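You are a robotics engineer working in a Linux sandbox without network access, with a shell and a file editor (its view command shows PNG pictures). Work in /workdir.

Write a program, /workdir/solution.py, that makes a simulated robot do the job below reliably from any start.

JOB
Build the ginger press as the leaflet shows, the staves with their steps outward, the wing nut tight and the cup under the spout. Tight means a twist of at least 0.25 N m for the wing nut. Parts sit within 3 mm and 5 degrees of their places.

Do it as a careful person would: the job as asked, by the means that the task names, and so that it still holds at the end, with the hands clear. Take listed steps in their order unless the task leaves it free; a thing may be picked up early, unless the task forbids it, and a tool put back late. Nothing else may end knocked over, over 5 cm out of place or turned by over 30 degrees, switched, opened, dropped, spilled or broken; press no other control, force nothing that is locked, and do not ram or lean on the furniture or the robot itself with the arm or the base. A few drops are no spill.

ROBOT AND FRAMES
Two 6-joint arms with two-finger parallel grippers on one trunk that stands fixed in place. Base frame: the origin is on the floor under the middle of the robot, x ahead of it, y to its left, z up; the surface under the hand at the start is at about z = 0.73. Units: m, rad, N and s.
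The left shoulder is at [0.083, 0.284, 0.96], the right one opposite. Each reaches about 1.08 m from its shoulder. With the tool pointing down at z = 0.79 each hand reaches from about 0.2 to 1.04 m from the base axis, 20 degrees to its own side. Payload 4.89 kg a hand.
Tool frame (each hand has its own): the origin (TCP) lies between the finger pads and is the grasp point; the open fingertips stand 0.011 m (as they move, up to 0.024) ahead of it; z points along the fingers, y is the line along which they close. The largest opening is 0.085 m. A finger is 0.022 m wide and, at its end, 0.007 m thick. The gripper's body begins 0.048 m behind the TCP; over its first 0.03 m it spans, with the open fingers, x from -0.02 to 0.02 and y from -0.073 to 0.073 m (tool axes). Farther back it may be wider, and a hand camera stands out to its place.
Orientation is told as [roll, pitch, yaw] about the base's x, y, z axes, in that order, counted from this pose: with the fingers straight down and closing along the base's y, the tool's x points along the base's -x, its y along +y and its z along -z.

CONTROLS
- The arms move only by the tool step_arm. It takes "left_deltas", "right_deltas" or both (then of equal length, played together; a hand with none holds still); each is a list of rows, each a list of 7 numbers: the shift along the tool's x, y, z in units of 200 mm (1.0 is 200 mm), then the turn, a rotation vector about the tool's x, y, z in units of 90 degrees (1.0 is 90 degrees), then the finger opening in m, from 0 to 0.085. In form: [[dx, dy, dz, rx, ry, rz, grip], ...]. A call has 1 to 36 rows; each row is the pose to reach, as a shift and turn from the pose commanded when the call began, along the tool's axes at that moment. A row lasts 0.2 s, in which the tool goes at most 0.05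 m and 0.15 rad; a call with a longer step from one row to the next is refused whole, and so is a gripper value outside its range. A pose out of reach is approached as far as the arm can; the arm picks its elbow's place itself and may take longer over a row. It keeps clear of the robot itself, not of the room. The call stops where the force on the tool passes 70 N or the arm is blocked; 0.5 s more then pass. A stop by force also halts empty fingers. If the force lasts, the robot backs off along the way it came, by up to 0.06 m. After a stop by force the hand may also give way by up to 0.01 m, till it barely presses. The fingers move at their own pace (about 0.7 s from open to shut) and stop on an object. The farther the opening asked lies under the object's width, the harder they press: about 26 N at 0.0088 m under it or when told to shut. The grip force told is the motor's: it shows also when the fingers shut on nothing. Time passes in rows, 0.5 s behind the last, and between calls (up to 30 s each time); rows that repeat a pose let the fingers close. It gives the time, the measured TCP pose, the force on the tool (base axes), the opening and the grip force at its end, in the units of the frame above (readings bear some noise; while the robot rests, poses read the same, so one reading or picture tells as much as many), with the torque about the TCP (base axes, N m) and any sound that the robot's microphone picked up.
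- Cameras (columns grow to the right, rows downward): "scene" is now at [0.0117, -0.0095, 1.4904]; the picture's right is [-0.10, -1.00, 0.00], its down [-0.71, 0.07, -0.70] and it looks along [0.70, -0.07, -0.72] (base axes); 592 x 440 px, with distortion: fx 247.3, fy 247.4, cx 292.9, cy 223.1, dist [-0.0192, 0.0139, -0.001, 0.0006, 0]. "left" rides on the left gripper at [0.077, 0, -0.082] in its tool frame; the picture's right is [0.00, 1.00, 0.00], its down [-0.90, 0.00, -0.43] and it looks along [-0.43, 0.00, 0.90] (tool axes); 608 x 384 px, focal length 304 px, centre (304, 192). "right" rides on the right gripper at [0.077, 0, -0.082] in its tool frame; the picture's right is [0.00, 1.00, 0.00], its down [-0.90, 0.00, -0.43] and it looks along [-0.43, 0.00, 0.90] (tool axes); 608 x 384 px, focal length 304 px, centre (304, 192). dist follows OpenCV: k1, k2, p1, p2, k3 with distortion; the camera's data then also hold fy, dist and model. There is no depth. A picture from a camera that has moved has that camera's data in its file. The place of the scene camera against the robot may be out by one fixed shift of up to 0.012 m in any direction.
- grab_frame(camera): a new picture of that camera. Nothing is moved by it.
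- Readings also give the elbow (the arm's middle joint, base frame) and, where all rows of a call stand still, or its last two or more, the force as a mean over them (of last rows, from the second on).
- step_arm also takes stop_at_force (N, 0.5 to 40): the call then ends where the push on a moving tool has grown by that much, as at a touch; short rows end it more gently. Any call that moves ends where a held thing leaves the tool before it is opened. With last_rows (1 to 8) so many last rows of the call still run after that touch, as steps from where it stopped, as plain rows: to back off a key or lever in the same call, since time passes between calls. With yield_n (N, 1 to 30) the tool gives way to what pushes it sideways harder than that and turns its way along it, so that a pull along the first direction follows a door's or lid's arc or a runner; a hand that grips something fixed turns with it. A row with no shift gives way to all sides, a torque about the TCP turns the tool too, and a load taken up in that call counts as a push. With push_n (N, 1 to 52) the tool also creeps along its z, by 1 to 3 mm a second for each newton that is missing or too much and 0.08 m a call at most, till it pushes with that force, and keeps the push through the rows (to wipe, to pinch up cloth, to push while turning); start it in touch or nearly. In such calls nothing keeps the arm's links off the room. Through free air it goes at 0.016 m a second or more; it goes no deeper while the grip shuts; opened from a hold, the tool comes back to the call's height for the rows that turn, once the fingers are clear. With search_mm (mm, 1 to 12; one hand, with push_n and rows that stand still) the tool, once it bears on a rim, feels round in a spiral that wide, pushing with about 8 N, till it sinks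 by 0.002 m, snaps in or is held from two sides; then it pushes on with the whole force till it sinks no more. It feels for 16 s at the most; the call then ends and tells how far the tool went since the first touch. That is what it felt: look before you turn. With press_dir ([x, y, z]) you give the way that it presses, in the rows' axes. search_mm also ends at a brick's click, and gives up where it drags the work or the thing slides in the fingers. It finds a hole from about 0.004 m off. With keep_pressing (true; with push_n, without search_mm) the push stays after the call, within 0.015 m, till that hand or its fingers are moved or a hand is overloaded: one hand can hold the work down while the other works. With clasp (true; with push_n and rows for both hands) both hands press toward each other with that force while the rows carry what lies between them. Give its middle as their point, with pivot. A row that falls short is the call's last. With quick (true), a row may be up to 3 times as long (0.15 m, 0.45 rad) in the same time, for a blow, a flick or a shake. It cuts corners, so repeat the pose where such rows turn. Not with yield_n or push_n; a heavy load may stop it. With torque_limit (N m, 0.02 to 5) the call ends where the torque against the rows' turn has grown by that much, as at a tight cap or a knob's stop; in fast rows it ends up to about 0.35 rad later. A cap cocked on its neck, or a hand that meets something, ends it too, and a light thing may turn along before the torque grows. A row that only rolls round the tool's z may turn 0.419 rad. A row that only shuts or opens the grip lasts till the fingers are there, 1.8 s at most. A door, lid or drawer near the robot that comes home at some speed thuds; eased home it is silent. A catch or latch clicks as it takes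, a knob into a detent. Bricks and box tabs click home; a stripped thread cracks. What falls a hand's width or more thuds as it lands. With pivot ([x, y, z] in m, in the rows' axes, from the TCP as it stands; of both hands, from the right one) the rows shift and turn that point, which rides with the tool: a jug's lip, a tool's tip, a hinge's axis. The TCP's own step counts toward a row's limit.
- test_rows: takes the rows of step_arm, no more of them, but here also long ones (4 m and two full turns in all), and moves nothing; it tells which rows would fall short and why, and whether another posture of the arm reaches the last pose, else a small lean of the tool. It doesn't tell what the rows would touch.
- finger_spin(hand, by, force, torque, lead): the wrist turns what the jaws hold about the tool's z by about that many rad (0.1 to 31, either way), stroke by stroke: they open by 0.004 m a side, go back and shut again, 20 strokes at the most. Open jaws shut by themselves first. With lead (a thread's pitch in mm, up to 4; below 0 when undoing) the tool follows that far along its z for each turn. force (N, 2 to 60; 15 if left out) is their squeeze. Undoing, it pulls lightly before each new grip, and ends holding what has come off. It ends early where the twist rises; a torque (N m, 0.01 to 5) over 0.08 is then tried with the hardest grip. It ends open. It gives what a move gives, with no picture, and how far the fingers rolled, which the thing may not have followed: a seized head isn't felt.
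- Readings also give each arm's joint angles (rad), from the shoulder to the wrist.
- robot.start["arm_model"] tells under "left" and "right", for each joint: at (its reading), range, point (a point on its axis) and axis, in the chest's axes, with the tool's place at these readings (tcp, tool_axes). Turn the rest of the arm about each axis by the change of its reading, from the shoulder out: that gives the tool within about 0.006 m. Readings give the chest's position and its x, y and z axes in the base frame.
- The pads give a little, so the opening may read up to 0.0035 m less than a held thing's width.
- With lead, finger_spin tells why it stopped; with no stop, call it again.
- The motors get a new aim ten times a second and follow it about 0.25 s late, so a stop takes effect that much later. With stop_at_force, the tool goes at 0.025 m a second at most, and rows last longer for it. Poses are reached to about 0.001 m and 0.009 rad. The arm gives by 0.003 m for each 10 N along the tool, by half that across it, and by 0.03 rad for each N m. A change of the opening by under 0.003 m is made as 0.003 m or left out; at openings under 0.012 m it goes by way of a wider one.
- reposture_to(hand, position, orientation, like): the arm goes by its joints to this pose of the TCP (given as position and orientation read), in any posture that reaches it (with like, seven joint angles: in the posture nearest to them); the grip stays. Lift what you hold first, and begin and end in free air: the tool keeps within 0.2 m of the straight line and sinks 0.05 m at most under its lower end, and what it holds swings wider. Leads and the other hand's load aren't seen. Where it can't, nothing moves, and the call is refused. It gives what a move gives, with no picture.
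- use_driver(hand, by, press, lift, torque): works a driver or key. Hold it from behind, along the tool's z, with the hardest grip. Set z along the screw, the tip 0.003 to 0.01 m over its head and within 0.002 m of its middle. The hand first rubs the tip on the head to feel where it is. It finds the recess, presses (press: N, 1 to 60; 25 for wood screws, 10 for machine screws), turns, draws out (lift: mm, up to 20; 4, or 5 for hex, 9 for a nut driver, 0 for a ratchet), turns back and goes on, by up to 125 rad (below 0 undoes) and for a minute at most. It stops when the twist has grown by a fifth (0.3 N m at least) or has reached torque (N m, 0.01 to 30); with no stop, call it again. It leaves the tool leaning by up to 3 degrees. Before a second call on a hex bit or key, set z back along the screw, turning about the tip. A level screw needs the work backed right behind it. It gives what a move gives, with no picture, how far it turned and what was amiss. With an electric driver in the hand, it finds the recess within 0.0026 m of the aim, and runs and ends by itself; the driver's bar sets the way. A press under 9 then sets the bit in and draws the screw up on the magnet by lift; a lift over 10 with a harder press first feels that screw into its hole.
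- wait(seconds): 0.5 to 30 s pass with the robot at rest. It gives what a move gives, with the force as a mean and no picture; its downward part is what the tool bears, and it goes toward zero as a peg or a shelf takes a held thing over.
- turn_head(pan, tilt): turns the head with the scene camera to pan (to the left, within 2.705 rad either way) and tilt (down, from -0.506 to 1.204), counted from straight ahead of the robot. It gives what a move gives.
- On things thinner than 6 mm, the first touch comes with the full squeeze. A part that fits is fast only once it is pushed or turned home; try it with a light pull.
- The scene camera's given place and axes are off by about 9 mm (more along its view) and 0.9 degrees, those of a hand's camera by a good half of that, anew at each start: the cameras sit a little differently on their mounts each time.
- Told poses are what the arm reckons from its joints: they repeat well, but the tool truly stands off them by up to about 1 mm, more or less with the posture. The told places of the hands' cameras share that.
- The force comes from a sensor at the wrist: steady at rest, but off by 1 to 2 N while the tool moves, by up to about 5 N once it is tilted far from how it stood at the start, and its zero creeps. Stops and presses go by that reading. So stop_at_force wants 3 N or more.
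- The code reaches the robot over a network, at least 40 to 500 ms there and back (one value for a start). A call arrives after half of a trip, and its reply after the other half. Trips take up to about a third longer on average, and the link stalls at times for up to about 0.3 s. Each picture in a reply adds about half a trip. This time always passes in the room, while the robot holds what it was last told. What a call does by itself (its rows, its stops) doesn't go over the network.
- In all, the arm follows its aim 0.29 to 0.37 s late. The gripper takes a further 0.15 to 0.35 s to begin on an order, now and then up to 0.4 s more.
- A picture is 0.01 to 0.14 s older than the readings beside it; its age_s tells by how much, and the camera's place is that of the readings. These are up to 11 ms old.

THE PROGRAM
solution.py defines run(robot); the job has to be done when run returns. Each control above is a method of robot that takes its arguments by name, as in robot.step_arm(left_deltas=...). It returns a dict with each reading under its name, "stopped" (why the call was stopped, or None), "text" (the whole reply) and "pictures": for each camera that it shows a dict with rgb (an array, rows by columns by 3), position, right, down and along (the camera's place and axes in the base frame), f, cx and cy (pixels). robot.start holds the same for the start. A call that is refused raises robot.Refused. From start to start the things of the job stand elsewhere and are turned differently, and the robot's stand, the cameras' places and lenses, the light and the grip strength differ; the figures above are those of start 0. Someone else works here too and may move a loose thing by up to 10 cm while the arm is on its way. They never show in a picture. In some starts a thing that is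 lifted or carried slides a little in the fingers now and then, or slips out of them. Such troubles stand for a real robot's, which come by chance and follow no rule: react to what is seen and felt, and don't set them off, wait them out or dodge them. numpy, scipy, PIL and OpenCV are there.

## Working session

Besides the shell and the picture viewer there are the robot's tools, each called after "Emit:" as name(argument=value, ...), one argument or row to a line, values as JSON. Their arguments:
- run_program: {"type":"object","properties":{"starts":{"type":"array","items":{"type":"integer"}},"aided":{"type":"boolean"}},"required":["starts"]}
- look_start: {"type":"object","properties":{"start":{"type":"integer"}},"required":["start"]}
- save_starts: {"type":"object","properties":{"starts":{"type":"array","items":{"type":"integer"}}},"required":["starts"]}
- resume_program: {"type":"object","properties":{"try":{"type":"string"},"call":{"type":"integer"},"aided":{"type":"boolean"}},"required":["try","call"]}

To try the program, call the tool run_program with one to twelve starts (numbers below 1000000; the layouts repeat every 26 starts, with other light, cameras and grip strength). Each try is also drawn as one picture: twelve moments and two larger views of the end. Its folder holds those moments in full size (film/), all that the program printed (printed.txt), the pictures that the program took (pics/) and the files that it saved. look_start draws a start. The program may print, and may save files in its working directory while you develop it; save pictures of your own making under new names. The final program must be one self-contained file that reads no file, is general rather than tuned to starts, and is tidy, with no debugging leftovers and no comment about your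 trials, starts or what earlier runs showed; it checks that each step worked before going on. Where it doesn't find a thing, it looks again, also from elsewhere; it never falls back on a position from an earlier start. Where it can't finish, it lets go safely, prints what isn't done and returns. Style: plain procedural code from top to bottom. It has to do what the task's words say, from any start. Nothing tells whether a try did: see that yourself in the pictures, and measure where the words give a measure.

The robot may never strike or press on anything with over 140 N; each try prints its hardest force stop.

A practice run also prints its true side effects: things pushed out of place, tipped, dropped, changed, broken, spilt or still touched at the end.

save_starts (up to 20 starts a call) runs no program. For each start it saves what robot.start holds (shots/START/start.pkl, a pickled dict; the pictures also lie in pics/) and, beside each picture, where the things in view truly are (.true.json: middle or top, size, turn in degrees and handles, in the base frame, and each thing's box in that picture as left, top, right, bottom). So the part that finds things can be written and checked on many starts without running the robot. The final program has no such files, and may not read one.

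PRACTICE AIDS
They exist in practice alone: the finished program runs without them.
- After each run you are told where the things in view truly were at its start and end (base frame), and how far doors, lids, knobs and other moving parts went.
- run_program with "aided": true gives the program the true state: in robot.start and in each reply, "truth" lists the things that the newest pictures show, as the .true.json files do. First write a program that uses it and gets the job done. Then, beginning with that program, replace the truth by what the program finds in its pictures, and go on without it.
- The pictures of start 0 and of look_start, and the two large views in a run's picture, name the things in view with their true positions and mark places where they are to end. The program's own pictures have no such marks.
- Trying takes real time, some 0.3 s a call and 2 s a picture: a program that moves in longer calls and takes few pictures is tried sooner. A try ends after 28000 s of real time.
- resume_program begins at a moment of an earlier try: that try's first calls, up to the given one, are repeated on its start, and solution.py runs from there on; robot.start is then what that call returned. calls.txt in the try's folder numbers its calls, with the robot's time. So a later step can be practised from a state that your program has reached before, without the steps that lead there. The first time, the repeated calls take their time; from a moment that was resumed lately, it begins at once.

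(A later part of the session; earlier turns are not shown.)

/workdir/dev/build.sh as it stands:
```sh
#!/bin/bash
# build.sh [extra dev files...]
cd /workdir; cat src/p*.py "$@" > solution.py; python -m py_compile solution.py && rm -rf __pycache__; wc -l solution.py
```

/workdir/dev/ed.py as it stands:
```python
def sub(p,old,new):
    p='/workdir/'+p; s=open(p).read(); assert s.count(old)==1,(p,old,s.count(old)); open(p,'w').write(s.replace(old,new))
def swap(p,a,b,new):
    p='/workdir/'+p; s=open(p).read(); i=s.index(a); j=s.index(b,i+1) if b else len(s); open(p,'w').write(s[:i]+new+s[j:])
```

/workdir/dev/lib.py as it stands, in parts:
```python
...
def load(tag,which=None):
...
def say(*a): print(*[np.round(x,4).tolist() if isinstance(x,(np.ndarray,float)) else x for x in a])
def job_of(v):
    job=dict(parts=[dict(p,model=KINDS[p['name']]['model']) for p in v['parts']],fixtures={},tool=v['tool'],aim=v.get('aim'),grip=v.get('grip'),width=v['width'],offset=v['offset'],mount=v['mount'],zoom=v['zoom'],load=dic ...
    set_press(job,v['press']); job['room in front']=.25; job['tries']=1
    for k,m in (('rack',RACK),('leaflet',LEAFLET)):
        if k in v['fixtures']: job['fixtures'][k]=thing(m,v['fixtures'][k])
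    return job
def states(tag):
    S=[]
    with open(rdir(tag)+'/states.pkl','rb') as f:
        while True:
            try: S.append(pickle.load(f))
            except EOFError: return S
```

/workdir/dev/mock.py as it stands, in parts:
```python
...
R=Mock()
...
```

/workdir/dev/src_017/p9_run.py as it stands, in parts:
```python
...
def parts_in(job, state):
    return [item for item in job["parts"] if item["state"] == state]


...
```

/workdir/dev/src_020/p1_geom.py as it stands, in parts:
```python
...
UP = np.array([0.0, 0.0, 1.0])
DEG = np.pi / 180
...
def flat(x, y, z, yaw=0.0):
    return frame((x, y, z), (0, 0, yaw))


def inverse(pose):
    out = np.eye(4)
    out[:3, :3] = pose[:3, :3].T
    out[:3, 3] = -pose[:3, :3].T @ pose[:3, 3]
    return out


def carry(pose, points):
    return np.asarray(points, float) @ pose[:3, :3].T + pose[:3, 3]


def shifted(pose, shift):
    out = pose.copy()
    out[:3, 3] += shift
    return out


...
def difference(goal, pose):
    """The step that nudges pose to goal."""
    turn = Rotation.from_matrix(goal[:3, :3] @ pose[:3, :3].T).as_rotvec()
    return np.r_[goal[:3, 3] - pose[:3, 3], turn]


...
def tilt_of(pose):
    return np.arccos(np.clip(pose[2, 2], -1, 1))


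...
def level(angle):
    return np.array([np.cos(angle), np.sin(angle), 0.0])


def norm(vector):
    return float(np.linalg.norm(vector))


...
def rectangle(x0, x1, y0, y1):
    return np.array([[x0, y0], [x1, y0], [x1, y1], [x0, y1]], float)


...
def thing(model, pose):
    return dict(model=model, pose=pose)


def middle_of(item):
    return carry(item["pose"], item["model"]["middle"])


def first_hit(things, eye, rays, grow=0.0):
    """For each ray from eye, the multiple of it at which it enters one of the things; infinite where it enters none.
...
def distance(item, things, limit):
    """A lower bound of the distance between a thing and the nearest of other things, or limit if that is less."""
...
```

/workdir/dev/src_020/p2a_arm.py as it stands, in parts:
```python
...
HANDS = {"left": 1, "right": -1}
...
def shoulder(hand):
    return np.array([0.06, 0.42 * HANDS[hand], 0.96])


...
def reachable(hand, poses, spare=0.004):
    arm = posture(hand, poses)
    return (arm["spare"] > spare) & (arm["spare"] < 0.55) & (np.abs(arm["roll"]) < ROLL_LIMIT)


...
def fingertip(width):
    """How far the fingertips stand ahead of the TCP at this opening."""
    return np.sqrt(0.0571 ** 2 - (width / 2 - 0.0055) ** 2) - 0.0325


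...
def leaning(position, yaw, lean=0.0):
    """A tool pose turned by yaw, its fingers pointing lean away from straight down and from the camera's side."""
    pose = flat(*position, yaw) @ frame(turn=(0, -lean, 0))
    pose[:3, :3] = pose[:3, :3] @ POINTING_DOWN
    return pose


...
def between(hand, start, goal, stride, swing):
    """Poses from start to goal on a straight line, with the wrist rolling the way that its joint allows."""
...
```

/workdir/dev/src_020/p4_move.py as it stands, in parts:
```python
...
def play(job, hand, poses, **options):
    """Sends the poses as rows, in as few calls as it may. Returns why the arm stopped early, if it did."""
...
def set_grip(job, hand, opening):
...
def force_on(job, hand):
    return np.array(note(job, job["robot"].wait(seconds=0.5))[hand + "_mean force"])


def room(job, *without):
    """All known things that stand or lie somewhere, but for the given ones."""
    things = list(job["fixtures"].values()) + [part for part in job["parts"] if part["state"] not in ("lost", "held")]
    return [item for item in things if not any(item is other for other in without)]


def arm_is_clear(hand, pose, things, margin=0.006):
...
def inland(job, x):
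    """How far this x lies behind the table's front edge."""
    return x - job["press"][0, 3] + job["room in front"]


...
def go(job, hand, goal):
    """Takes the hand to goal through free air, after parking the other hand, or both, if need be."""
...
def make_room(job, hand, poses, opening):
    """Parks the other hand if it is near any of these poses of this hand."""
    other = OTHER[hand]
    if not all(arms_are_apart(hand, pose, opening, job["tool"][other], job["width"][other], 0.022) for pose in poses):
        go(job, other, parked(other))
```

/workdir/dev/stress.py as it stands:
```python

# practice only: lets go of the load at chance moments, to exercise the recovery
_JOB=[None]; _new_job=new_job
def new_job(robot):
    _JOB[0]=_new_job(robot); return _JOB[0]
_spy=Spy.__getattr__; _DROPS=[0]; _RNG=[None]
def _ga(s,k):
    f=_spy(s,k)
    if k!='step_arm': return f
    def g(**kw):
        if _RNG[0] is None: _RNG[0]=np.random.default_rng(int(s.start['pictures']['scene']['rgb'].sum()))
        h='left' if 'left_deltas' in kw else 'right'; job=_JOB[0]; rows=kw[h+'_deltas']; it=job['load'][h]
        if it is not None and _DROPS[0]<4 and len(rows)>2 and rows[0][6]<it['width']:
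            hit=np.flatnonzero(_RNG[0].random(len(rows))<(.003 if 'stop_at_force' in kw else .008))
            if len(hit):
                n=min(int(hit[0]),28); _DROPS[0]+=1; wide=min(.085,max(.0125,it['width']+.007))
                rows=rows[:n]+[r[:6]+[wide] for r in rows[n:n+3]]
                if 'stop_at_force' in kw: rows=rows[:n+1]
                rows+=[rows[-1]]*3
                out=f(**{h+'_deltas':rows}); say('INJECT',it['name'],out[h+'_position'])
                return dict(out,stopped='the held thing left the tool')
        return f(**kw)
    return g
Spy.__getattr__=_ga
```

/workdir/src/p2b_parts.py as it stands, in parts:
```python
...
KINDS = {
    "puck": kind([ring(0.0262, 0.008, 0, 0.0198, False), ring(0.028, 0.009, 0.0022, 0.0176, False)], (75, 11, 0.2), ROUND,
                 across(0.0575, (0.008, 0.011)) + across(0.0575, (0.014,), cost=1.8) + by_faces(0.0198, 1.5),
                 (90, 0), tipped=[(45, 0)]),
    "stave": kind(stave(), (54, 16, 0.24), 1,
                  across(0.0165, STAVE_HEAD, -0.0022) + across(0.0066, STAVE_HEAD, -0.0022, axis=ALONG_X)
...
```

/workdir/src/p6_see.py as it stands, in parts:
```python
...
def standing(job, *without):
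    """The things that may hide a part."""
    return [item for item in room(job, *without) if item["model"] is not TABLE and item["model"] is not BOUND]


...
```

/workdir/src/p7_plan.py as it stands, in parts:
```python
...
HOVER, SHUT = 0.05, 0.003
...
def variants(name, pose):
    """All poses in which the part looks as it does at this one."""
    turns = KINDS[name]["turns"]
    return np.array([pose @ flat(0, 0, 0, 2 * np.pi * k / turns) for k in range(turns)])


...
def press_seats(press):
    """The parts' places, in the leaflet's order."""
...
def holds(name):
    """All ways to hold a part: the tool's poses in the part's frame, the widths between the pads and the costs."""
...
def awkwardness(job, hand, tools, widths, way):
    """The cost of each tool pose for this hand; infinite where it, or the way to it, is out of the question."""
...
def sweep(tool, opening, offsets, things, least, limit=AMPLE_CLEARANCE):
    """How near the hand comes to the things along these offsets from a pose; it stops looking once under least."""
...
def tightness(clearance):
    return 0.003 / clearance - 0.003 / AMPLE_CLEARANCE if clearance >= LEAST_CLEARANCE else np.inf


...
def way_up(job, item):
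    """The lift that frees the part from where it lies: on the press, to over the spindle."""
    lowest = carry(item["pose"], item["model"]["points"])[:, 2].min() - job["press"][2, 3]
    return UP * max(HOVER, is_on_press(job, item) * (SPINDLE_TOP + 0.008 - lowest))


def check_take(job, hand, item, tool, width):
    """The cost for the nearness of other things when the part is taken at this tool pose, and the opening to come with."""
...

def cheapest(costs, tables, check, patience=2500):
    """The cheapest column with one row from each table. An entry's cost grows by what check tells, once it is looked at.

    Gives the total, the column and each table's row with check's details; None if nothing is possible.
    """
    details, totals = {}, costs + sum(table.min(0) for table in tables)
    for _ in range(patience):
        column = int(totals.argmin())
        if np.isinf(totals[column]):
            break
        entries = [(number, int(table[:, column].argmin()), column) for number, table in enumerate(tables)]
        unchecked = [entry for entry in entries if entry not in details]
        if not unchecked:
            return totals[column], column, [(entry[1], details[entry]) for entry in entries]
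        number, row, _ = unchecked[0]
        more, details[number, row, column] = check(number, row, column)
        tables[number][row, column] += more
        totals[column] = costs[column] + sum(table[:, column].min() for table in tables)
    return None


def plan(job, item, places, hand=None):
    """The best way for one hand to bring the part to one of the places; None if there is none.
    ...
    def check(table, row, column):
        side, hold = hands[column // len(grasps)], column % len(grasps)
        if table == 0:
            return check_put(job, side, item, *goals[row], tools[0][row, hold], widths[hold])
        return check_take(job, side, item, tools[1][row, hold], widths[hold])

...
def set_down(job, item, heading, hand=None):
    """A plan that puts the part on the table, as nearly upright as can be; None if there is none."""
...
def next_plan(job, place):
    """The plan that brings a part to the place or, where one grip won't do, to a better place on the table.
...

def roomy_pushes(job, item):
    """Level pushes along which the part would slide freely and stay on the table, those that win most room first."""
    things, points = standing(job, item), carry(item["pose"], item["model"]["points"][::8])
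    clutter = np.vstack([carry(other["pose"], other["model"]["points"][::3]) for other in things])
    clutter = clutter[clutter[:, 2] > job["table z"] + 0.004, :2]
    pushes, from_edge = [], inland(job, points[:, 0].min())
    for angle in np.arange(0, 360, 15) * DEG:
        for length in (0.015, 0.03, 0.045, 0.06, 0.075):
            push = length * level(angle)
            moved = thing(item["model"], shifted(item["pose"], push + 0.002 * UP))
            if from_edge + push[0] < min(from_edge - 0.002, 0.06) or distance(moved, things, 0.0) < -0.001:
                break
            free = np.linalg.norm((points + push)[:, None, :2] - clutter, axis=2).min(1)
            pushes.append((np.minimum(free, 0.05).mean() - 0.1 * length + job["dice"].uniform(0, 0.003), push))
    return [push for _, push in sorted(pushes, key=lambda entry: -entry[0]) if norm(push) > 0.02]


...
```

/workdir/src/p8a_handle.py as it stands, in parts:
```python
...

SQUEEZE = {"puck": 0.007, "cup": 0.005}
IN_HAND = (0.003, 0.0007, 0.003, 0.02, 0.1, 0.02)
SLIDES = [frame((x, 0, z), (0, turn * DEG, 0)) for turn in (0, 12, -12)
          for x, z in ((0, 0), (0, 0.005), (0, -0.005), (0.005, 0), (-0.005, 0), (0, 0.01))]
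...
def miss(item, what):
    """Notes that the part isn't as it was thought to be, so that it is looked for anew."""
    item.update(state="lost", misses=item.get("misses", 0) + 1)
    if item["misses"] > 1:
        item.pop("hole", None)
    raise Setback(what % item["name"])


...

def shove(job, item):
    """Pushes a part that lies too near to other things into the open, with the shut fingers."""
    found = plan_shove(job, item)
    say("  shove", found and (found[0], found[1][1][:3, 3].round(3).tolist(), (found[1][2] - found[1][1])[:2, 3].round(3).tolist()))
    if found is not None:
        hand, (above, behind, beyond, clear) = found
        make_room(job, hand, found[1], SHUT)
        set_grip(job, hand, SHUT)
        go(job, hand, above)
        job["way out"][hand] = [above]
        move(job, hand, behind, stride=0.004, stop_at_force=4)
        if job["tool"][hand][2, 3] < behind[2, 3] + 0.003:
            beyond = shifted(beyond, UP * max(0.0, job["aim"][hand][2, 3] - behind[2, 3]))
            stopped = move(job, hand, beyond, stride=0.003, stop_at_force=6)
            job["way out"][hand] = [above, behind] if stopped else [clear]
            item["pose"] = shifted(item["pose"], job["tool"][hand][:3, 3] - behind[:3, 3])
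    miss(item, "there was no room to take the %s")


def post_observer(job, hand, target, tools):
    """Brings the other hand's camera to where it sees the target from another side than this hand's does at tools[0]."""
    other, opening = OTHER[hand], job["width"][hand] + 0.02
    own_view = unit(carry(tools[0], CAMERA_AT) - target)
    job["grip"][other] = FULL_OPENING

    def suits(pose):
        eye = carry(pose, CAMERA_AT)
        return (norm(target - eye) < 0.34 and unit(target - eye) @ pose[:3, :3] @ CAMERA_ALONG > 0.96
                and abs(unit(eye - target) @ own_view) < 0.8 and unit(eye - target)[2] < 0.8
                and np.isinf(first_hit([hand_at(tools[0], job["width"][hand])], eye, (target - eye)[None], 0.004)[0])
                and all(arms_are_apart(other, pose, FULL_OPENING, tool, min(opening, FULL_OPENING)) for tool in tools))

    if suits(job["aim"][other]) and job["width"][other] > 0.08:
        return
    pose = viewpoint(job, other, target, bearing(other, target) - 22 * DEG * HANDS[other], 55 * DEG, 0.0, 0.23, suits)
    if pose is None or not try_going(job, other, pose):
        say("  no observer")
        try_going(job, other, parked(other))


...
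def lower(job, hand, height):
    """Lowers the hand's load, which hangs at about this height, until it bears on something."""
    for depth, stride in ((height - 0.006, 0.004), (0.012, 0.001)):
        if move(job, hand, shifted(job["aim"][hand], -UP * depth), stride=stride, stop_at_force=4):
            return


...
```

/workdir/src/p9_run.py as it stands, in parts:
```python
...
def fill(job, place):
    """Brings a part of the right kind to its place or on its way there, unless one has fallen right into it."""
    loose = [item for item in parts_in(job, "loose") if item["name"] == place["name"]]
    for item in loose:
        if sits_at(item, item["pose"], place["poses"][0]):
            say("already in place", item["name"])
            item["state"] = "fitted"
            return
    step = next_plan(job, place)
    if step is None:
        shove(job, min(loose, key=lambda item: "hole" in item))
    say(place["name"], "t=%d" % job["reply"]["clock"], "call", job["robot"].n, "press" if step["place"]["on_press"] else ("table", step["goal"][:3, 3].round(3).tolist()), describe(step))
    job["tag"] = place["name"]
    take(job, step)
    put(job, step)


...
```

```bash
cd /workdir; cp -r src dev/src_021
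python3 - <<'E'
exec(open('dev/ed.py').read())
swap('src/p7_plan.py','def roomy_pushes(',None,'''def can_be_taken(job, item, pose):
    """Whether a hand could take the part if it lay at this pose."""
    grasps, widths, costs = holds(item["name"])
    moved, tools = dict(item, pose=pose), variants(item["name"], pose)[:, None] @ grasps
    job = dict(job, parts=[moved if other is item else other for other in job["parts"]])
    return any(cheapest(costs, [awkwardness(job, hand, tools, widths, way_up(job, moved))],
                        lambda _, row, column: check_take(job, hand, moved, tools[row, column], widths[column]), 200)
               for hand in HANDS)


def roomy_shifts(job, item):
    """Level shifts along which the part would slide freely and stay on the table, those that win most room first."""
    things, points = standing(job, item), carry(item["pose"], item["model"]["points"][::8])
    clutter = np.vstack([carry(other["pose"], other["model"]["points"][::3]) for other in things])
    clutter = clutter[clutter[:, 2] > job["table z"] + 0.004, :2]
    shifts, from_edge = [], inland(job, points[:, 0].min())
    for angle in np.arange(0, 360, 15) * DEG:
        for length in (0.012, 0.025, 0.045, 0.065, 0.09):
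            shift = length * level(angle)
            moved = thing(item["model"], shifted(item["pose"], shift + 0.002 * UP))
            if from_edge + shift[0] < min(from_edge - 0.002, 0.06) or distance(moved, things, 0.0) < -0.001:
                break
            free = np.minimum(np.linalg.norm((points + shift)[:, None, :2] - clutter, axis=2).min(1), 0.05).mean()
            far = max(min(norm(middle_of(moved) - shoulder(hand)) for hand in HANDS), 0.85)
            if length > 0.02:
                shifts.append((free - 0.05 * length - 0.15 * far + job["dice"].uniform(0, 0.003), shift))
    return [shift for _, shift in sorted(shifts, key=lambda entry: -entry[0])]


def top_spots(item):
    """Spots on the part's top for a fingertip to bear on, each with a cost for lying off the middle or at an edge."""
    points, spots = carry(item["pose"], item["model"]["points"]), []
    top = points[points[:, 2] > points[:, 2].max() - 0.003]
    for reach, cost in ((0.018, 0.0), (0.005, 0.7)):
        for point in top:
            spot = top[np.linalg.norm(top - point, axis=1) < reach].mean(0)
            if all(norm(spot - other) > 0.012 for other, _ in spots if _ >= cost):
                spots.append((spot, cost))
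    return [(spot, cost + 20 * norm((spot - middle_of(item))[:2])) for spot, cost in spots]


def fingertip_holds(job, item):
    """Some of the easiest hands and tool poses with which the shut fingers bear on the part and on nothing else."""
    corners = np.c_[rectangle(-0.011, 0.011, -0.0085, 0.0085), np.full(4, fingertip(SHUT))]
    things, lift, turns, found = room(job, item), way_up(job, item), [], []
    for lean, heading, roll in product(range(0, 61, 15), range(0, 360, 30), range(0, 360, 90)):
        turn = leaning(np.zeros(3), heading * DEG, lean * DEG) @ flat(0, 0, 0, roll * DEG)
        tips = carry(turn, corners)
        if lean or not roll:
            turns.append(shifted(turn, -tips[tips[:, 2] < tips[:, 2].min() + 0.001].mean(0)))
    tools, costs = map(np.array, zip(*[(shifted(turn, spot), cost) for spot, cost in top_spots(item) for turn in turns]))
    costs = np.array([costs + awkwardness(job, hand, tools, SHUT, lift) for hand in HANDS]).ravel()
    for k in np.argsort(costs + job["dice"].uniform(0, 1, len(costs)))[:np.isfinite(costs).sum()]:
        hand, tool = list(HANDS)[k // len(tools)], tools[k % len(tools)]
        clearance = sweep(tool, SHUT, [-0.001 * UP, lift], things, 0.0015)
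        if clearance >= 0.0015 and arm_is_clear(hand, tool, things):
            found.append((costs[k] + tightness(clearance), hand, tool))
        if len(found) == 60:
            break
    return [entry[1:] for entry in sorted(found, key=lambda entry: entry[0])]


def plan_drag(job, item):
    """A hand, its pose on the part and a shift that brings the part into the open; None if there is no way.

    A shift after which the part can be taken is preferred.
    """
    things, lift, holds_on_top, drags = room(job, item), way_up(job, item), fingertip_holds(job, item), []
    for shift in roomy_shifts(job, item):
        way = [share * shift for share in (1, 0.75, 0.5, 0.25)] + [shift + lift, shift]
        for hand, tool in holds_on_top:
            if (reachable(hand, np.array([shifted(tool, offset) for offset in way]), 0.007).all()
                    and sweep(tool, SHUT, way, things, 0.0015, 0.0015) >= 0.0015
                    and arm_is_clear(hand, shifted(tool, shift), things)):
                drags.append((hand, tool, shift))
                if can_be_taken(job, item, shifted(item["pose"], shift)):
                    return drags[-1]
                break
        if len(drags) == 25:
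            break
    return drags[0] if drags else None
''')
sub('src/p7_plan.py','''            if all(norm(spot - other) > 0.012 for other, _ in spots if _ >= cost):''','''            if all(norm(spot - other) > 0.012 or other_cost < cost for other, other_cost in spots):''')
sub('src/p7_plan.py','''    details, totals = {}, costs + sum(table.min(0) for table in tables)
''','''    details, failures, totals = {}, [0] * len(tables), costs + sum(table.min(0) for table in tables)
''')
sub('src/p7_plan.py','''        number, row, _ = unchecked[0]
        more, details[number, row, column] = check(number, row, column)
''','''        number, row, _ = max(unchecked, key=lambda entry: failures[entry[0]])
        more, details[number, row, column] = check(number, row, column)
        failures[number] += np.isinf(more)
''')
sub('src/p7_plan.py','patience=2500','patience=4000')
swap('src/p8a_handle.py','def shove(','def post_observer(','''def drag(job, item):
    """Drags a part that lies too near to other things into the open, with the shut fingers pressing lightly on it."""
    found = plan_drag(job, item)
    say("  drag", found and (found[0], found[1][:3, 3].round(3).tolist(), found[1][2, :3].round(2).tolist(), found[2][:2].round(3).tolist()))
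    if found is not None:
        (hand, tool, shift), lift = found, way_up(job, item)
        make_room(job, hand, [shifted(tool, offset) for offset in (lift, 0, shift, shift + lift)], SHUT)
        set_grip(job, hand, SHUT)
        go(job, hand, shifted(tool, lift))
        job["way out"][hand] = [job["aim"][hand]]
        push = float(np.clip(DRAG_FORCE + force_on(job, hand)[2], 1, 10))
        lower(job, hand, lift[2])
        say("  touch", round(push, 1), (difference(job["tool"][hand], tool)[:3] * 1000).round(1))
        if abs(job["tool"][hand][2, 3] - tool[2, 3]) < 0.005:
            start = job["aim"][hand]
            play(job, hand, [start] * 3 + between(hand, start, shifted(start, shift), 0.003, 0.05),
                 push_n=push, press_dir=(-start[2, :3]).tolist())
            job["way out"][hand] = [shifted(tool, shift + lift)]
            item["pose"] = shifted(item["pose"], shift)
    miss(item, "there was no room to take the %s")


''')
sub('src/p8a_handle.py','''SQUEEZE = {"puck": 0.007, "cup": 0.005}
''','''SQUEEZE = {"puck": 0.007, "cup": 0.005}
DRAG_FORCE = 4.0
''')
sub('src/p9_run.py','shove(job, min(','drag(job, min(')
E
grep -n "shove" src/*.py dev/mock.py dev/sum.py
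cat > dev/t41.py <<'E'
# Monte Carlo: parts dropped near obstacles; can the planner get at them?
exec(open('/workdir/dev/lib.py').read())
rng=np.random.default_rng(int(sys.argv[1])); N=int(sys.argv[2])
tags=[d.split('/')[-1] for d in sorted(glob.glob('/workdir/runs/02[01]_start*'))]
S={t:states(t) for t in tags}
for it in range(N):
    tag=tags[rng.integers(len(tags))]; s=S[tag][rng.integers(len(S[tag]))]
    job=job_of(s); job['bare spots']=s['bare']; done=len(parts_in(job,'fitted')); place=press_seats(job['press'])[done]; name=place['name']
    cands=[p for p in parts_in(job,'loose') if p['name']==name]
    if not cands: continue
    item=cands[rng.integers(len(cands))]; item.pop('hole',None)
    job['parts']=[p for p in job['parts'] if p is item or p['name']!=name or p['state']!='loose'] if rng.random()<.5 else job['parts']
    things=standing(job,item); R=KINDS[name]['rests']
    for _ in range(5000):
        c=job['press'][:3,3]+(rng.uniform(-.18,.14),rng.uniform(-.22,.3),0); z=job['table z']+rng.choice([0,0,0,.008,.0195])
        pose=flat(c[0],c[1],z,rng.uniform(0,6.3))@R[rng.integers(len(R)) if rng.random()<.6 else 0]; t=thing(item['model'],pose)
        if z>job['table z']:
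            hit=first_hit(things,np.array([c[0],c[1],z+.035]),-UP[None])[0]
            if abs(hit-.035)>.001: continue
        d=distance(thing(item['model'],shifted(pose,UP*.0005)),things,.02)
        if 0<d<.008: break
    item['pose']=pose; log=[]; t0=time.time(); p0=carry(inverse(job['press']),middle_of(item))
    for k in range(5):
        st=plan(job,item,[place]) if tilt_of(item['pose'])<1 else None
        st=st or set_down(job,item,0.)
        if st: log.append('ok %.1f'%st['cost']); break
        d=plan_drag(job,item)
        if d is None: log.append('DEAD'); break
        log.append('drag %s lean%d %s'%(d[0][0],np.arccos(-d[1][2,2].clip(-1,1))/DEG+.5,d[2][:2].round(3).tolist())); item['pose']=shifted(item['pose'],d[2])
        if item['pose'][2,3]>job['table z'] and distance(item,things,.002)>=.002: item['pose']=shifted(item['pose'],UP*(job['table z']-carry(item['pose'],item['model']['points'])[:,2].min()))
    else: log.append('LOOP')
    print(it,tag[4:],name,(p0*1000).round().astype(int).tolist(),'tilt%d'%(tilt_of(pose)/DEG+.5),log,'%ds'%(time.time()-t0),flush=True)
E
export OMP_NUM_THREADS=1; (timeout 560 python3 dev/t41.py 1 100 > /tmp/m1.txt 2>&1 &); timeout 560 python3 dev/t41.py 2 100 > /tmp/m2.txt 2>&1; wc -l /tmp/m[12].txt; grep -h "drag\|DEAD\|Error\|Trace" /tmp/m[12].txt | cut -c1-200
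```

```text
dev/mock.py:74:    print(tag,f'{time.time()-t:.0f}s',[l[:60].replace('SETBACK the ','') for l in LOG if l.split()[0] in('SETBACK','UNFINISHED','DONE','shove')],'relays',sum("('table'" in l for l in LOG),'noobs',sum('no observer' in l for l in LOG),'risk',' '.join(t[1] for t in TOP) if not PD else '','sum',sum(int(t[1][1:]) for t in TOP),'slowest route',round(max(t[2] for t in TOP),1)); pickle.dump((PATHS,S['press']),open(f'/tmp/paths_{tag}.pkl','wb'))
  100 /tmp/m1.txt
  100 /tmp/m2.txt
  200 total
1 start16 wing nut [-61, 28, -57] tilt0 ['DEAD'] 20s
10 start8 puck [92, 150, -70] tilt0 ['drag l lean0 [0.006, 0.024]', 'ok 5.2'] 16s
12 start16 cup [98, 19, -58] tilt0 ['drag l lean45 [0.033, 0.056]', 'ok 2.1'] 18s
37 start9 puck [68, -10, -62] tilt0 ['drag r lean30 [0.064, -0.064]', 'ok 2.7'] 33s
40 start17 stave [116, -4, -75] tilt90 ['drag r lean45 [0.045, 0.0]', 'ok 6.6'] 9s
57 start34 stave [108, -159, -75] tilt90 ['drag r lean15 [-0.064, -0.064]', 'ok 3.3'] 3s
62 start31 wing nut [46, 71, -60] tilt90 ['drag l lean30 [-0.023, 0.087]', 'ok 4.7'] 8s
63 start23 wing nut [-94, 46, -65] tilt0 ['drag r lean0 [-0.056, -0.033]', 'ok 0.0'] 11s
68 start4 wing nut [90, -23, -65] tilt0 ['drag r lean15 [0.039, -0.023]', 'ok 0.8'] 7s
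71 start22 puck [25, 65, -62] tilt0 ['drag l lean30 [-0.023, 0.087]', 'ok 2.6'] 26s
85 start31 stave [-84, 105, -72] tilt90 ['drag r lean15 [-0.064, -0.064]', 'ok 6.2'] 3s
87 start24 washer [45, -63, -66] tilt0 ['drag r lean30 [0.087, -0.023]', 'ok 3.4'] 27s
2 start24 stave [-143, 283, -52] tilt90 ['drag l lean0 [-0.023, -0.087]', 'ok 6.9'] 3s
4 start15 cup [102, 8, -56] tilt90 ['drag r lean15 [0.039, -0.023]', 'ok 4.5'] 20s
8 start9 stave [34, -40, -64] tilt90 ['drag r lean60 [0.056, -0.033]', 'ok 4.4'] 9s
13 start9 block [-70, -6, -64] tilt0 ['drag l lean15 [-0.063, 0.017]', 'ok 1.2'] 36s
15 start8 stave [84, 1, -41] tilt0 ['drag l lean15 [0.043, 0.012]', 'ok 2.1'] 13s
17 start12 stave [85, -33, -72] tilt90 ['drag r lean30 [0.045, -0.078]', 'ok 5.8'] 18s
19 start37 stave [101, -14, -75] tilt90 ['drag l lean30 [0.033, 0.056]', 'ok 5.6'] 6s
31 start37 stave [63, -43, -33] tilt0 ['drag r lean30 [0.063, -0.017]', 'ok 2.5'] 19s
37 start25 block [101, 70, -72] tilt0 ['drag l lean30 [-0.023, 0.087]', 'ok 2.5'] 8s
40 start18 wing nut [85, 29, -65] tilt180 ['drag l lean30 [0.023, 0.087]', 'ok 5.1'] 6s
44 start37 stave [-63, 15, -66] tilt90 ['drag l lean30 [-0.078, 0.045]', 'ok 7.4'] 13s
45 start31 stave [101, -47, -75] tilt90 ['drag r lean15 [0.012, -0.043]', 'ok 5.3'] 5s
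69 start13 stave [-61, 10, -64] tilt90 ['drag r lean60 [-0.087, 0.023]', 'ok 6.3'] 10s
70 start25 washer [-36, -68, -58] tilt90 ['drag r lean60 [-0.087, 0.023]', 'ok 6.8'] 19s
76 start15 wide hoop [-157, -23, -73] tilt0 ['drag r lean0 [0.0, 0.025]', 'ok 1.6'] 27s
91 start4 stave [66, -12, -66] tilt90 ['DEAD'] 10s
94 start18 stave [98, 15, -75] tilt90 ['drag l lean15 [0.045, 0.0]', 'ok 5.6'] 5s
```

```bash
cd /workdir; sed -i "s/'DONE','shove'/'DONE','drag'/" dev/mock.py; cat > dev/t42.py <<'E'
exec(open('/workdir/dev/lib.py').read())
def trial(tag,job,item,place):
    log=[]; t0=time.time()
    for k in range(4):
        st=next_plan(job,place)
        if st: log.append('ok %.1f'%st['cost']); break
        d=plan_drag(job,item)
        if d is None: log.append('DEAD'); break
        log.append('drag %s lean%d at %s %s'%(d[0][0],np.arccos(-d[1][2,2].clip(-1,1))/DEG+.5,(carry(d[1],(0,0,fingertip(SHUT)))-middle_of(item)).round(3).tolist(),d[2][:2].round(3).tolist())); item['pose']=shifted(item['pose'],d[2])
    print(tag,item['name'],log,'%ds'%(time.time()-t0),flush=True)
for tag,n in (('021_start22',32),('021_start22',40),('021_start23',94),('021_start34',109)):
    v=load(tag,[n])[0]; job=job_of(v); job['bare spots']=states(tag)[-1]['bare']; place=press_seats(job['press'])[len(parts_in(job,'fitted'))]
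    item=[p for p in job['parts'] if p['name']==place['name'] and p['state']!='fitted'][0]; item['state']='loose'; print(middle_of(item).round(3))
    trial(tag,job,item,place)
for tag in ('019_start0','019_start7'):
    S=states(tag); s=S[0]; job=job_of(s); job['bare spots']=s['bare']; seats=press_seats(job['press'])
    for pl in seats[:17]:
        p=[p for p in parts_in(job,'loose') if p['name']==pl['name']][0]; p.update(state='fitted',pose=pl['poses'][0]); p.pop('hole',None)
    item=[p for p in job['parts'] if p['name']=='wing nut'][0]; print((carry(inverse(job['press']),middle_of(item))*1000).round()); trial(tag,job,item,seats[17])
E
OMP_NUM_THREADS=1 python3 dev/t42.py
```

```text
[ 0.947 -0.127  0.749]
021_start22 puck ['drag r lean15 at [0.002, -0.017, 0.012] [0.064, -0.064]', 'ok 1.6'] 16s
[ 0.987 -0.078  0.74 ]
021_start22 puck ['drag r lean30 at [-0.002, 0.003, 0.013] [0.032, -0.032]', 'ok 3.1'] 10s
[0.773 0.158 0.738]
021_start23 stave ['ok 6.3'] 0s
[0.807 0.259 0.736]
021_start34 stave ['drag l lean15 at [0.007, -0.006, 0.008] [-0.078, -0.045]', 'ok 6.1'] 2s
[128. -40. -68.]
019_start0 wing nut ['drag r lean30 at [0.001, 0.001, 0.017] [-0.0, -0.045]', 'ok 2.6'] 8s
[ 97. -31. -67.]
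019_start7 wing nut ['drag r lean60 at [-0.007, 0.006, 0.02] [0.033, -0.056]', 'ok 4.0'] 5s
```

```bash
cd /workdir; cat src/p8b_nut.py; sed -n 75,200p src/p5_press.py
```

```text
# ---------------------------------------------------------------- screwing the wing nut down

PITCH, NUT_OPENING = 0.00175, 0.072
# Twists in N m. The first two count from the friction of the thread's free run.
TIGHT, AMPLY_TIGHT, TWIST_LIMIT = 0.3, 0.41, 0.65
# Across the hub and across the wing tips: the width, the height over the nut's foot and how far the grip may slip round.
NUT_GRIPS = ((0.024, 0.013, 60 * DEG), (0.0574, 0.02, 22 * DEG))


def wrench(job, yaw, lean, height, quarter):
    """The tool on the nut at this height: across the hub for an even quarter, across the wing tips for an odd one."""
    width, above_foot, _ = NUT_GRIPS[quarter % 2]
    return job["press"] @ leaning((0, 0, height + above_foot), yaw, lean) @ frame((0, 0, 0.004 - fingertip(width)))


def choose_swing(job, nut):
    """The hand and the lean with which the tool can swing farthest round the spindle, and the ends of that swing."""
    things, options = room(job, nut), []
    for hand in HANDS:
        for lean in np.arange(0, 46, 7.5) * DEG:
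            def is_free(yaw):
                tools = np.array([wrench(job, yaw, lean, height, 0) for height in (NUT_HOME, NUT_START + 0.012)])
                return (reachable(hand, tools, 0.012).all() and arm_is_clear(hand, tools[0], things)
                        and distance(hand_at(tools[0], NUT_OPENING), things, 0.005) >= 0.005)

            middle, ends = bearing(hand, job["press"][:3, 3]) - yaw_of(job["press"]), []
            for way in (-1, 1):
                steps = next((k for k in range(21) if not is_free(middle + way * k * 5 * DEG)), 21)
                ends.append(middle + way * (steps - 1) * 5 * DEG)
            quarters = min(2, int((ends[1] - ends[0]) / (95 * DEG)))
            if quarters > 0:
                options.append((lean - quarters, hand, lean, *ends))
    if not options:
        raise Unfinished("no hand can swing round the wing nut")
    return min(options)[1:]


def twist_on_nut(job, hand):
    """The torque about the spindle with which the nut resists being turned clockwise."""
    force = force_on(job, hand)
    lever = job["tool"][hand][:3, 3] - job["press"][:3, 3]
    return job["reply"][hand + "_torque"][2] + np.cross(lever, force)[2]


def see_nut(job, hand, nut):
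    """Fits the height and the turn of the nut on the spindle to a new picture."""
    views, things, fits = views_of(job, nut, [hand], True), standing(job, nut), []
    for turn in (0, 20, -20, 40, -40, 65, -65, 90):
        guess = dict(nut, pose=nut["pose"] @ flat(0, 0, 0, turn * DEG))
        fits.append(judge(views, "wing nut", guess, things, (0.0004, 0.0004, 0.002, 0.01, 0.01, 0.3)))
        if fits[0][1] > 0.7:
            break
    pose, sureness = max(fits, key=lambda fit: fit[1])
    local = inverse(job["press"]) @ pose
    say("  nut", len(fits), round(sureness, 2), "z", round(local[2, 3] * 1000, 1), "dyaw", round(difference(pose, nut["pose"])[5] / DEG, 1))
    if sureness < 0.4:
        miss(nut, "the %s isn't on the spindle")
    nut["pose"] = job["press"] @ flat(0, 0, local[2, 3], yaw_of(local))
    return local[2, 3], yaw_of(local)


def steps_between(first, last, size):
    return np.linspace(first, last, int(abs(last - first) / size) + 2)[1:]


def stroke(job, hand, nut, lean, yaw, swing, friction):
    """Swings the open fingers back from yaw, grips the nut and turns it on, to the end of the swing or till it is tight.

    Gives the tool's new yaw, the greatest twist and whether the nut has come to bear.
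    """
    low, high = swing
    height, turn = see_nut(job, hand, nut)
    quarter = int((high - turn) // (np.pi / 2))
    start, (width, _, slip) = turn + quarter * np.pi / 2, NUT_GRIPS[quarter % 2]

    def screwed(to):
        return wrench(job, to, lean, height - 0.001 - PITCH * (start - to) / (2 * np.pi), quarter)

    stopped = play(job, hand, [wrench(job, each, lean, height, quarter) for each in steps_between(yaw, start, 0.13)])
    job["way out"][hand] = [shifted(job["aim"][hand], UP * 0.025)]
    idle = twist_on_nut(job, hand)
    if stopped or abs(set_grip(job, hand, width - 0.012) - width) > 0.004:
        raise Setback("the fingers didn't close on the wing nut as they should")
    pace = 0.12 if height > NUT_HOME + 0.003 else 0.04
    bears = play(job, hand, [screwed(each) for each in steps_between(start, low, pace)], torque_limit=0.13 + max(friction, 0.04))
    yaw = low + np.pi / 2 + wrap(yaw_of(inverse(job["press"]) @ job["tool"][hand]) + np.pi / 2 - low)
    job["way out"][hand] = [shifted(job["aim"][hand], UP * 0.025)]
    twist, last = twist_on_nut(job, hand) - idle, max(low - 5 * DEG, yaw - slip)
    say("  stroke", quarter % 2, round(start / DEG), round(yaw / DEG), "w", round(job["width"][hand] * 1000, 1), "twist", round(idle, 3), round(twist, 3), job["reply"][hand + "_gripper_force"], "t", job["reply"]["clock"])
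    trace = []
    while bears and twist < friction + AMPLY_TIGHT and yaw > last:
        yaw -= DEG
        peaked = play(job, hand, [screwed(yaw)], torque_limit=TWIST_LIMIT - twist)
        reading = twist_on_nut(job, hand) - idle
        twist = TWIST_LIMIT if peaked else max(twist, reading)
        trace.append(round(reading * 100) if not peaked else "P")
    nut["pose"] = job["press"] @ flat(0, 0, height - PITCH * (start - yaw) / (2 * np.pi), turn + yaw - start)
    set_grip(job, hand, NUT_OPENING)
    if trace:
        say("    trace", *trace, "idle after", round(twist_on_nut(job, hand), 3))
    return yaw, twist, bool(bears)


def tighten(job, nut):
    """Turns the nut down stroke by stroke, until it bears on the washer with more than the twist that counts as tight."""
    hand, lean, *swing = choose_swing(job, nut)
    say("swing", hand, lean / DEG, swing[0] / DEG, swing[1] / DEG)
    go(job, OTHER[hand], parked(OTHER[hand]))
    job["grip"][hand] = NUT_OPENING
    go(job, hand, wrench(job, swing[0], lean, NUT_START + 0.012, 0))
    yaw, free_twists, bearing_twists = swing[0], [0.04], []
    for _ in range(45):
        friction = float(np.clip(np.median(free_twists), 0.02, 0.15))
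        yaw, twist, bears = stroke(job, hand, nut, lean, yaw, swing, friction)
        (bearing_twists if bears else free_twists).append(twist)
        if twist >= friction + AMPLY_TIGHT or sum(each >= friction + TIGHT for each in bearing_twists) > 1:
            back_out(job, hand)
            if see_nut(job, hand, nut)[0] > NUT_HOME + 0.003:
                raise Unfinished("the wing nut jams before it is down")
            nut["tight"] = True
            return
    raise Unfinished("the wing nut doesn't get tight")
                rows.append([*carry(slot, (side * 0.006, share * 0.00875, 0)), *(-side * slot[:3, 1])])
                rows.append([*carry(slot, (share * 0.006, side * 0.00875, 0)), *(side * slot[:3, 0])])
    for angle in np.arange(80) * 4.5 * DEG:
        rows.append([DISC_RADIUS * np.cos(angle), DISC_RADIUS * np.sin(angle), 0, -np.sin(angle), np.cos(angle), 0])
    return np.array(rows)


DISC_EDGES = disc_edges()


def locate_disc(view, press):
    """The picture's best match for the slotted disc near where press puts it, as the pixels of DISC_EDGES."""
    bright, best = cv2.GaussianBlur(np.sqrt(view["rgb"][..., 1]), (0, 0), 1.2), (-np.inf, None)
    for yaw in np.arange(-12, 13, 4) * DEG:
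        pose = press @ flat(0, 0, 0, yaw)
        points = carry(pose, DISC_EDGES[:, :3])
        pixels, normals = project(view, points), picture_normals(view, points, DISC_EDGES[:, 3:] @ pose[:3, :3].T)
        middle = np.round(pixels.mean(0))
        for scale in (0.9, 0.95, 1.0, 1.05, 1.1):
            kernel, spots = np.zeros((241, 241), np.float32), (pixels - middle) * scale
            for side in (1, -1):
                cells = np.clip(np.round(spots + 120 - side * 1.7 * normals).astype(int), 0, 240)
                np.add.at(kernel, (cells[:, 1], cells[:, 0]), side)
            _, score, _, spot = cv2.minMaxLoc(cv2.filter2D(bright, -1, kernel))
            best = max(best, (score, spots + spot), key=lambda entry: entry[0])
    return best[1]


def match_disc(view, press, reach, blockers):
    """Pairs the disc's edge points with edges in the picture: the points, their targets, normals and weights."""
    points = carry(press, DISC_EDGES[:, :3])
    pixels, normals = project(view, points), picture_normals(view, points, DISC_EDGES[:, 3:] @ press[:3, :3].T)
    offsets, weights = find_edges(view["light"][..., 1], pixels, normals, reach, falling=True)
    return DISC_EDGES[:, :3], pixels + offsets[:, None] * normals, normals, weights * in_sight(view, points, blockers)


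def remounted(view, mount, zoom):
    return dict(view, camera=view["told"] @ mount, f=view["told_f"] * zoom)


def fit_mount(views, press):
    """Fits the press's pose and one camera's mounting and zoom to its pictures; gives each one's share of edges found."""
    def unpack(x):
        return press @ flat(*x[:4]), [remounted(view, frame(x[4:7], x[7:10]), 1 + x[10]) for view in views]

    def rough_misfit(x):
        pose, turned = unpack(x)
        return np.concatenate([(project(view, carry(pose, DISC_EDGES[:, :3])) - view["disc"]).ravel() for view in turned])

    def misfit(x):
        pose, turned = unpack(x)
        return np.concatenate([dot(project(view, carry(pose, points)) - targets, normals)
                               for view, (points, targets, normals, _) in zip(turned, matches)])

    spread, x = [0.05, 0.05, 0.01, 0.2, 0.004, 0.004, 0.008, 0.01, 0.01, 0.01, 0.004], np.zeros(11)
    for scale in (10, 3, 1.5):
        x = solve(rough_misfit, 0.02, spread, x, scale)
    for reach in (4, 3, 2, 2):
        pose, turned = unpack(x)
        matches = [match_disc(view, pose, reach, [thing(SPINDLE, pose)]) for view in turned]
        weights = np.concatenate([match[3] for match in matches])
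        x = solve(misfit, weights, spread, x, reach / 5)
    found = (weights * (np.abs(misfit(x)) < 0.8)).reshape(len(views), -1).mean(1)
    return unpack(x)[0], frame(x[4:7], x[7:10]), 1 + x[10], found


def set_press(job, pose):
    job["press"], job["table z"] = pose, pose[2, 3] - TABLE_BELOW_DISC
    foot = flat(*pose[:2, 3], job["table z"])
    job["fixtures"].update(press=thing(PRESS, pose), spindle=thing(SPINDLE, pose), table=thing(TABLE, foot),
                           left_bound=thing(BOUND, foot), right_bound=thing(BOUND, foot @ flat(0, 0, 0, np.pi)))


def room_in_front(picture, press):
    """How far the table's front edge lies from the press, by the step in brightness between the top and the floor."""
    ahead = np.arange(0.15, 0.45, 0.004)
    top = scene_from_above(picture, press[2, 3] - TABLE_BELOW_DISC, press[0, 3] - ahead, np.arange(-0.3, 0.3, 0.01))
    shades = np.median(top.mean(2), axis=1)
    return ahead[np.argmax(shades[:-4] - shades[4:])]


def find_press(job):
    """Spots the press with the scene camera; if it doesn't show, parks the hands and turns the head."""
    robot, picture = job["robot"], job["robot"].start["pictures"]["scene"]
    press = spot_press(picture, job["table z"])
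    for pan in (0.0, 0.3, -0.3):
        if press is None:
            for hand in HANDS:
                go(job, hand, parked(hand))
            note(job, robot.turn_head(pan=pan, tilt=0.75))
            picture = robot.grab_frame(camera="scene")["pictures"]["scene"]
            press = spot_press(picture, job["table z"])
    if press is None:
        raise Setback("the press's base wasn't found")
    set_press(job, press)
    job["room in front"] = room_in_front(picture, press)


def calibrate(job, hand, first):
    """Looks at the disc from several sides, to learn where the press stands and how this hand's camera is mounted.

    The first hand sets the press's pose; the second one's readings are shifted to agree with it.
    """
    views, press, side = [], job["press"], HANDS[hand]
    for turn, slant, roll, aside in ((0, 25, 0, 0), (-60, 45, -20, 0.14), (0, 25, 90, 0), (60, 50, 20, -0.14), (0, 10, -80, 0),
                                     (0, 45, 0, 0), (30, 25, 45, 0), (-30, 25, -45, 0)):
        heading = bearing(hand, press[:3, 3]) + turn * DEG * side
        target = carry(flat(*press[:3, 3], heading), (0, aside * side, 0))
        pose = viewpoint(job, hand, target, heading, slant * DEG, roll * DEG * side, 0.24)
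        if pose is None:
            continue
        go(job, hand, pose)
        view = take_view(job, hand)
        views.append(dict(view, disc=locate_disc(view, press)))
        press, job["mount"][hand], job["zoom"][hand], found = fit_mount(views, job["press"])
        if (found > 0.5).sum() >= 5:
            if first:
                set_press(job, press)
            else:
                job["offset"][hand] = job["press"][:3, 3] - press[:3, 3]
                job["aim"][hand] = shifted(job["aim"][hand], job["offset"][hand])
                note(job, job["reply"])
            return
    raise Setback("the %s camera didn't make the slotted disc out" % hand)
```

```bash
cd /workdir; python3 - <<'E'
exec(open('dev/ed.py').read())
sub('dev/stress.py',"_DROPS=[0];","_DROPS=[];")
sub('dev/stress.py',"_DROPS[0]<4 and len(rows)>2","len(_DROPS)<7 and _DROPS.count(it['name'])<(2 if it['name']=='stave' else 1) and len(rows)>2")
sub('dev/stress.py',"(.003 if 'stop_at_force' in kw else .008))","(.5 if 'stop_at_force' in kw else 1)*{'stave':.003,'puck':.005,'wide hoop':.016,'narrow hoop':.016}.get(it['name'],.012))")
sub('dev/stress.py',"_DROPS[0]+=1;","_DROPS.append(it['name']);")
E
cat dev/mock.py | cut -c1-260; export OMP_NUM_THREADS=1; (timeout 570 python3 dev/mock.py 019_start7 > /tmp/k1.txt 2>&1 &) ; timeout 570 python3 dev/mock.py 019_start0 > /tmp/k2.txt 2>&1; sleep 20; cat /tmp/k1.txt /tmp/k2.txt | cut -c1-500
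```

```text
# kinematic smoke test: python3 dev/mock.py TAG [drop probability] [seed]
exec(open('/workdir/dev/lib.py').read())
src=open('/workdir/dev/dbg.py').read(); exec(src[src.index('def describe'):src.index('def _state')])
tag=sys.argv[1]; PD=float(sys.argv[2]) if len(sys.argv)>2 else 0; rng=np.random.default_rng(int(sys.argv[3]) if len(sys.argv)>3 else 0)
S=states(tag)[0]; LOG=[]
def say(*a): LOG.append(' '.join(str(np.round(x,4).tolist() if isinstance(x,(np.ndarray,float)) else x) for x in a))
class Mock:
    class Refused(Exception): pass
    def __init__(s): s.T={h:S['tool'][h].copy() for h in HANDS}; s.w=dict.fromkeys(HANDS,.085); s.n=0; s.t=0; s.obj=dict.fromkeys(HANDS,0); s.nut=0; s.tq=0; s.low=1; s.start=s.reply()
    def reply(s,stopped=None):
        s.n+=1; r=dict(stopped=stopped,clock=s.t)
        for h in HANDS:
            r.update({h+'_position':s.T[h][:3,3].copy(),h+'_orientation':Rotation.from_matrix(s.T[h][:3,:3]@POINTING_DOWN).as_euler('xyz'),h+'_grip_width':s.w[h],h+'_gripper_force':0,h+'_ft_force':[0,0,0],h+'_mean force':[0,0,0],h+'_torque':[0,0,s.tq]})
        return r
    def wait(s,seconds): s.t+=seconds; return s.reply()
    def step_arm(s,**k):
        h='left' if 'left_deltas' in k else 'right'; T0=s.T[h]; assert 1<=len(k[h+'_deltas'])<=36
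        for row in k[h+'_deltas']:
            T=T0@frame(np.array(row[:3])*.2,np.array(row[3:6])*np.pi/2); d=difference(T,s.T[h]); assert norm(d[:3])<=.05 and norm(d[3:])<=.15,d
            assert posture(h,T)['spare']>0,'reach'
            s.T[h]=T; s.t+=.2; s.w[h]=max(row[6],s.obj[h]); it=J['load'][h]
            if J.get('tag')=='screw' and row[6]<s.obj[h]:
                s.nut-=d[5]; s.tq=max(0,(s.nut-10)*1.4)
                if s.tq>.17 and k.get('torque_limit',1)<.2: return s.reply('torque')
            elif J.get('tag')=='screw': s.tq=0
            if it is not None and 'stop_at_force' not in k and rng.random()<PD/30:
                s.obj[h]=0; s.w[h]=row[6]; return s.reply('the held thing left the tool')
            if it is not None and k.get('stop_at_force') and carry(T@it['in hand'],it['model']['points'])[:,2].min()<J['table z']: return s.reply('force')
        return s.reply()
R=Mock()
_new=new_job
def new_job(r):
    global J; J=_new(r); return J
def get_bearings(job):
    j=job_of(S); job.update(parts=j['parts'],fixtures=j['fixtures']); set_press(job,S['press']); job['bare spots']=S['bare']; job['room in front']=.25
def take_view(job,hand): return dict(hand=hand)
def anchored(job,view,things): return view
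def judge(views,name,item,*a,**k): return item['pose'],.8
def fit_pose(views,item,*a,**k): return item,.8
def take_stock(job,views):
    for it in parts_in(job,'lost'):
        c=middle_of(it); rs=KINDS[it['name']]['rests']
        for k in range(1000):
            it['pose']=flat(*(c[:2]+rng.normal(0,.03+k*.001,2)),job['table z'],rng.uniform(0,6.28))@rs[rng.integers(len(rs)) if it['name']=='stave' or rng.random()<.3 else 0]
            if distance(it,standing(job,it),.1)>.001: break
        it['state']='loose'
def search_round(*a): pass
_take=take
def take(job,step):
    R.obj[step['hand']]=step['width']; _take(job,step)
_rel=release
def release(job,hand,*a,**k):
    R.obj[hand]=0; _rel(job,hand,*a,**k)
_wr=wrench
def wrench(job,yaw,lean,height,q):
    for h in HANDS: R.obj[h]=NUT_GRIPS[q%2][0] if job.get('tag')=='screw' else 0
    return _wr(job,yaw,lean,height,q)
_see=see_nut
def see_nut(job,hand,nut): z,y=_see(job,hand,nut); return (NUT_HOME if R.nut>9 else z),y
_ti=tighten
def tighten(job,nut): _ti(job,nut); job['tag']=''; R.obj=dict.fromkeys(HANDS,0)
if os.environ.get('OLD'): low_waypoints=lambda *a: []
_go=find_route; TOP=[]; PATHS=[]
def find_route(job,hand,goal):
    t0=time.time(); rows=_go(job,hand,goal)
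    if rows and job['load'][hand] is not None: TOP.append((len(rows),'%s%d'%(job['load'][hand]['name'][0],1000*drop_risk(job,[job['aim'][hand]]+rows,job['load'][hand])),time.time()-t0)); PATHS.append([job['aim'][hand][:3,3]]+[(*r[:2,3],underside(r,job['load'][
    return rows
import io,contextlib
t=time.time()
try:
    with contextlib.redirect_stdout(io.StringIO()): run(R)
finally:
    open(f'/tmp/mock_{tag}.txt','w').write('\n'.join(LOG))
    print(tag,f'{time.time()-t:.0f}s',[l[:60].replace('SETBACK the ','') for l in LOG if l.split()[0] in('SETBACK','UNFINISHED','DONE','drag')],'relays',sum("('table'" in l for l in LOG),'noobs',sum('no observer' in l for l in LOG),'risk',' '.join(t[1] for t i
019_start7 83s ["  drag ('right', [0.919, 0.05, 0.775], [0.87, 0.0, -0.5], [0", 'SETBACK there was no room to take the wing nut', 'DONE 618.0'] relays 2 noobs 1 risk p46 p38 s23 s21 s199 s25 s21 s55 s24 s40 s34 s42 w66 n64 p34 b55 w44 w34 c9 c4 c5 sum 883 slowest route 2.4
019_start0 96s ["  drag ('right', [0.953, -0.005, 0.78], [-0.5, 0.0, -0.87], ", 'SETBACK there was no room to take the wing nut', "  drag ('right', [0.958, -0.017, 0.786], [-0.5, 0.0, -0.87],", 'SETBACK there was no room to take the wing nut', 'DONE 667.5'] relays 4 noobs 0 risk p68 p38 s28 s26 s72 s24 s39 s56 s24 s39 s39 s48 w58 n54 p35 b33 w55 w10 w13 w49 c16 c12 c11 sum 847 slowest route 2.7
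```

```bash
cd /workdir; dev/build.sh dev/dbg.py dev/stress.py
```

```text
2485 solution.py
```

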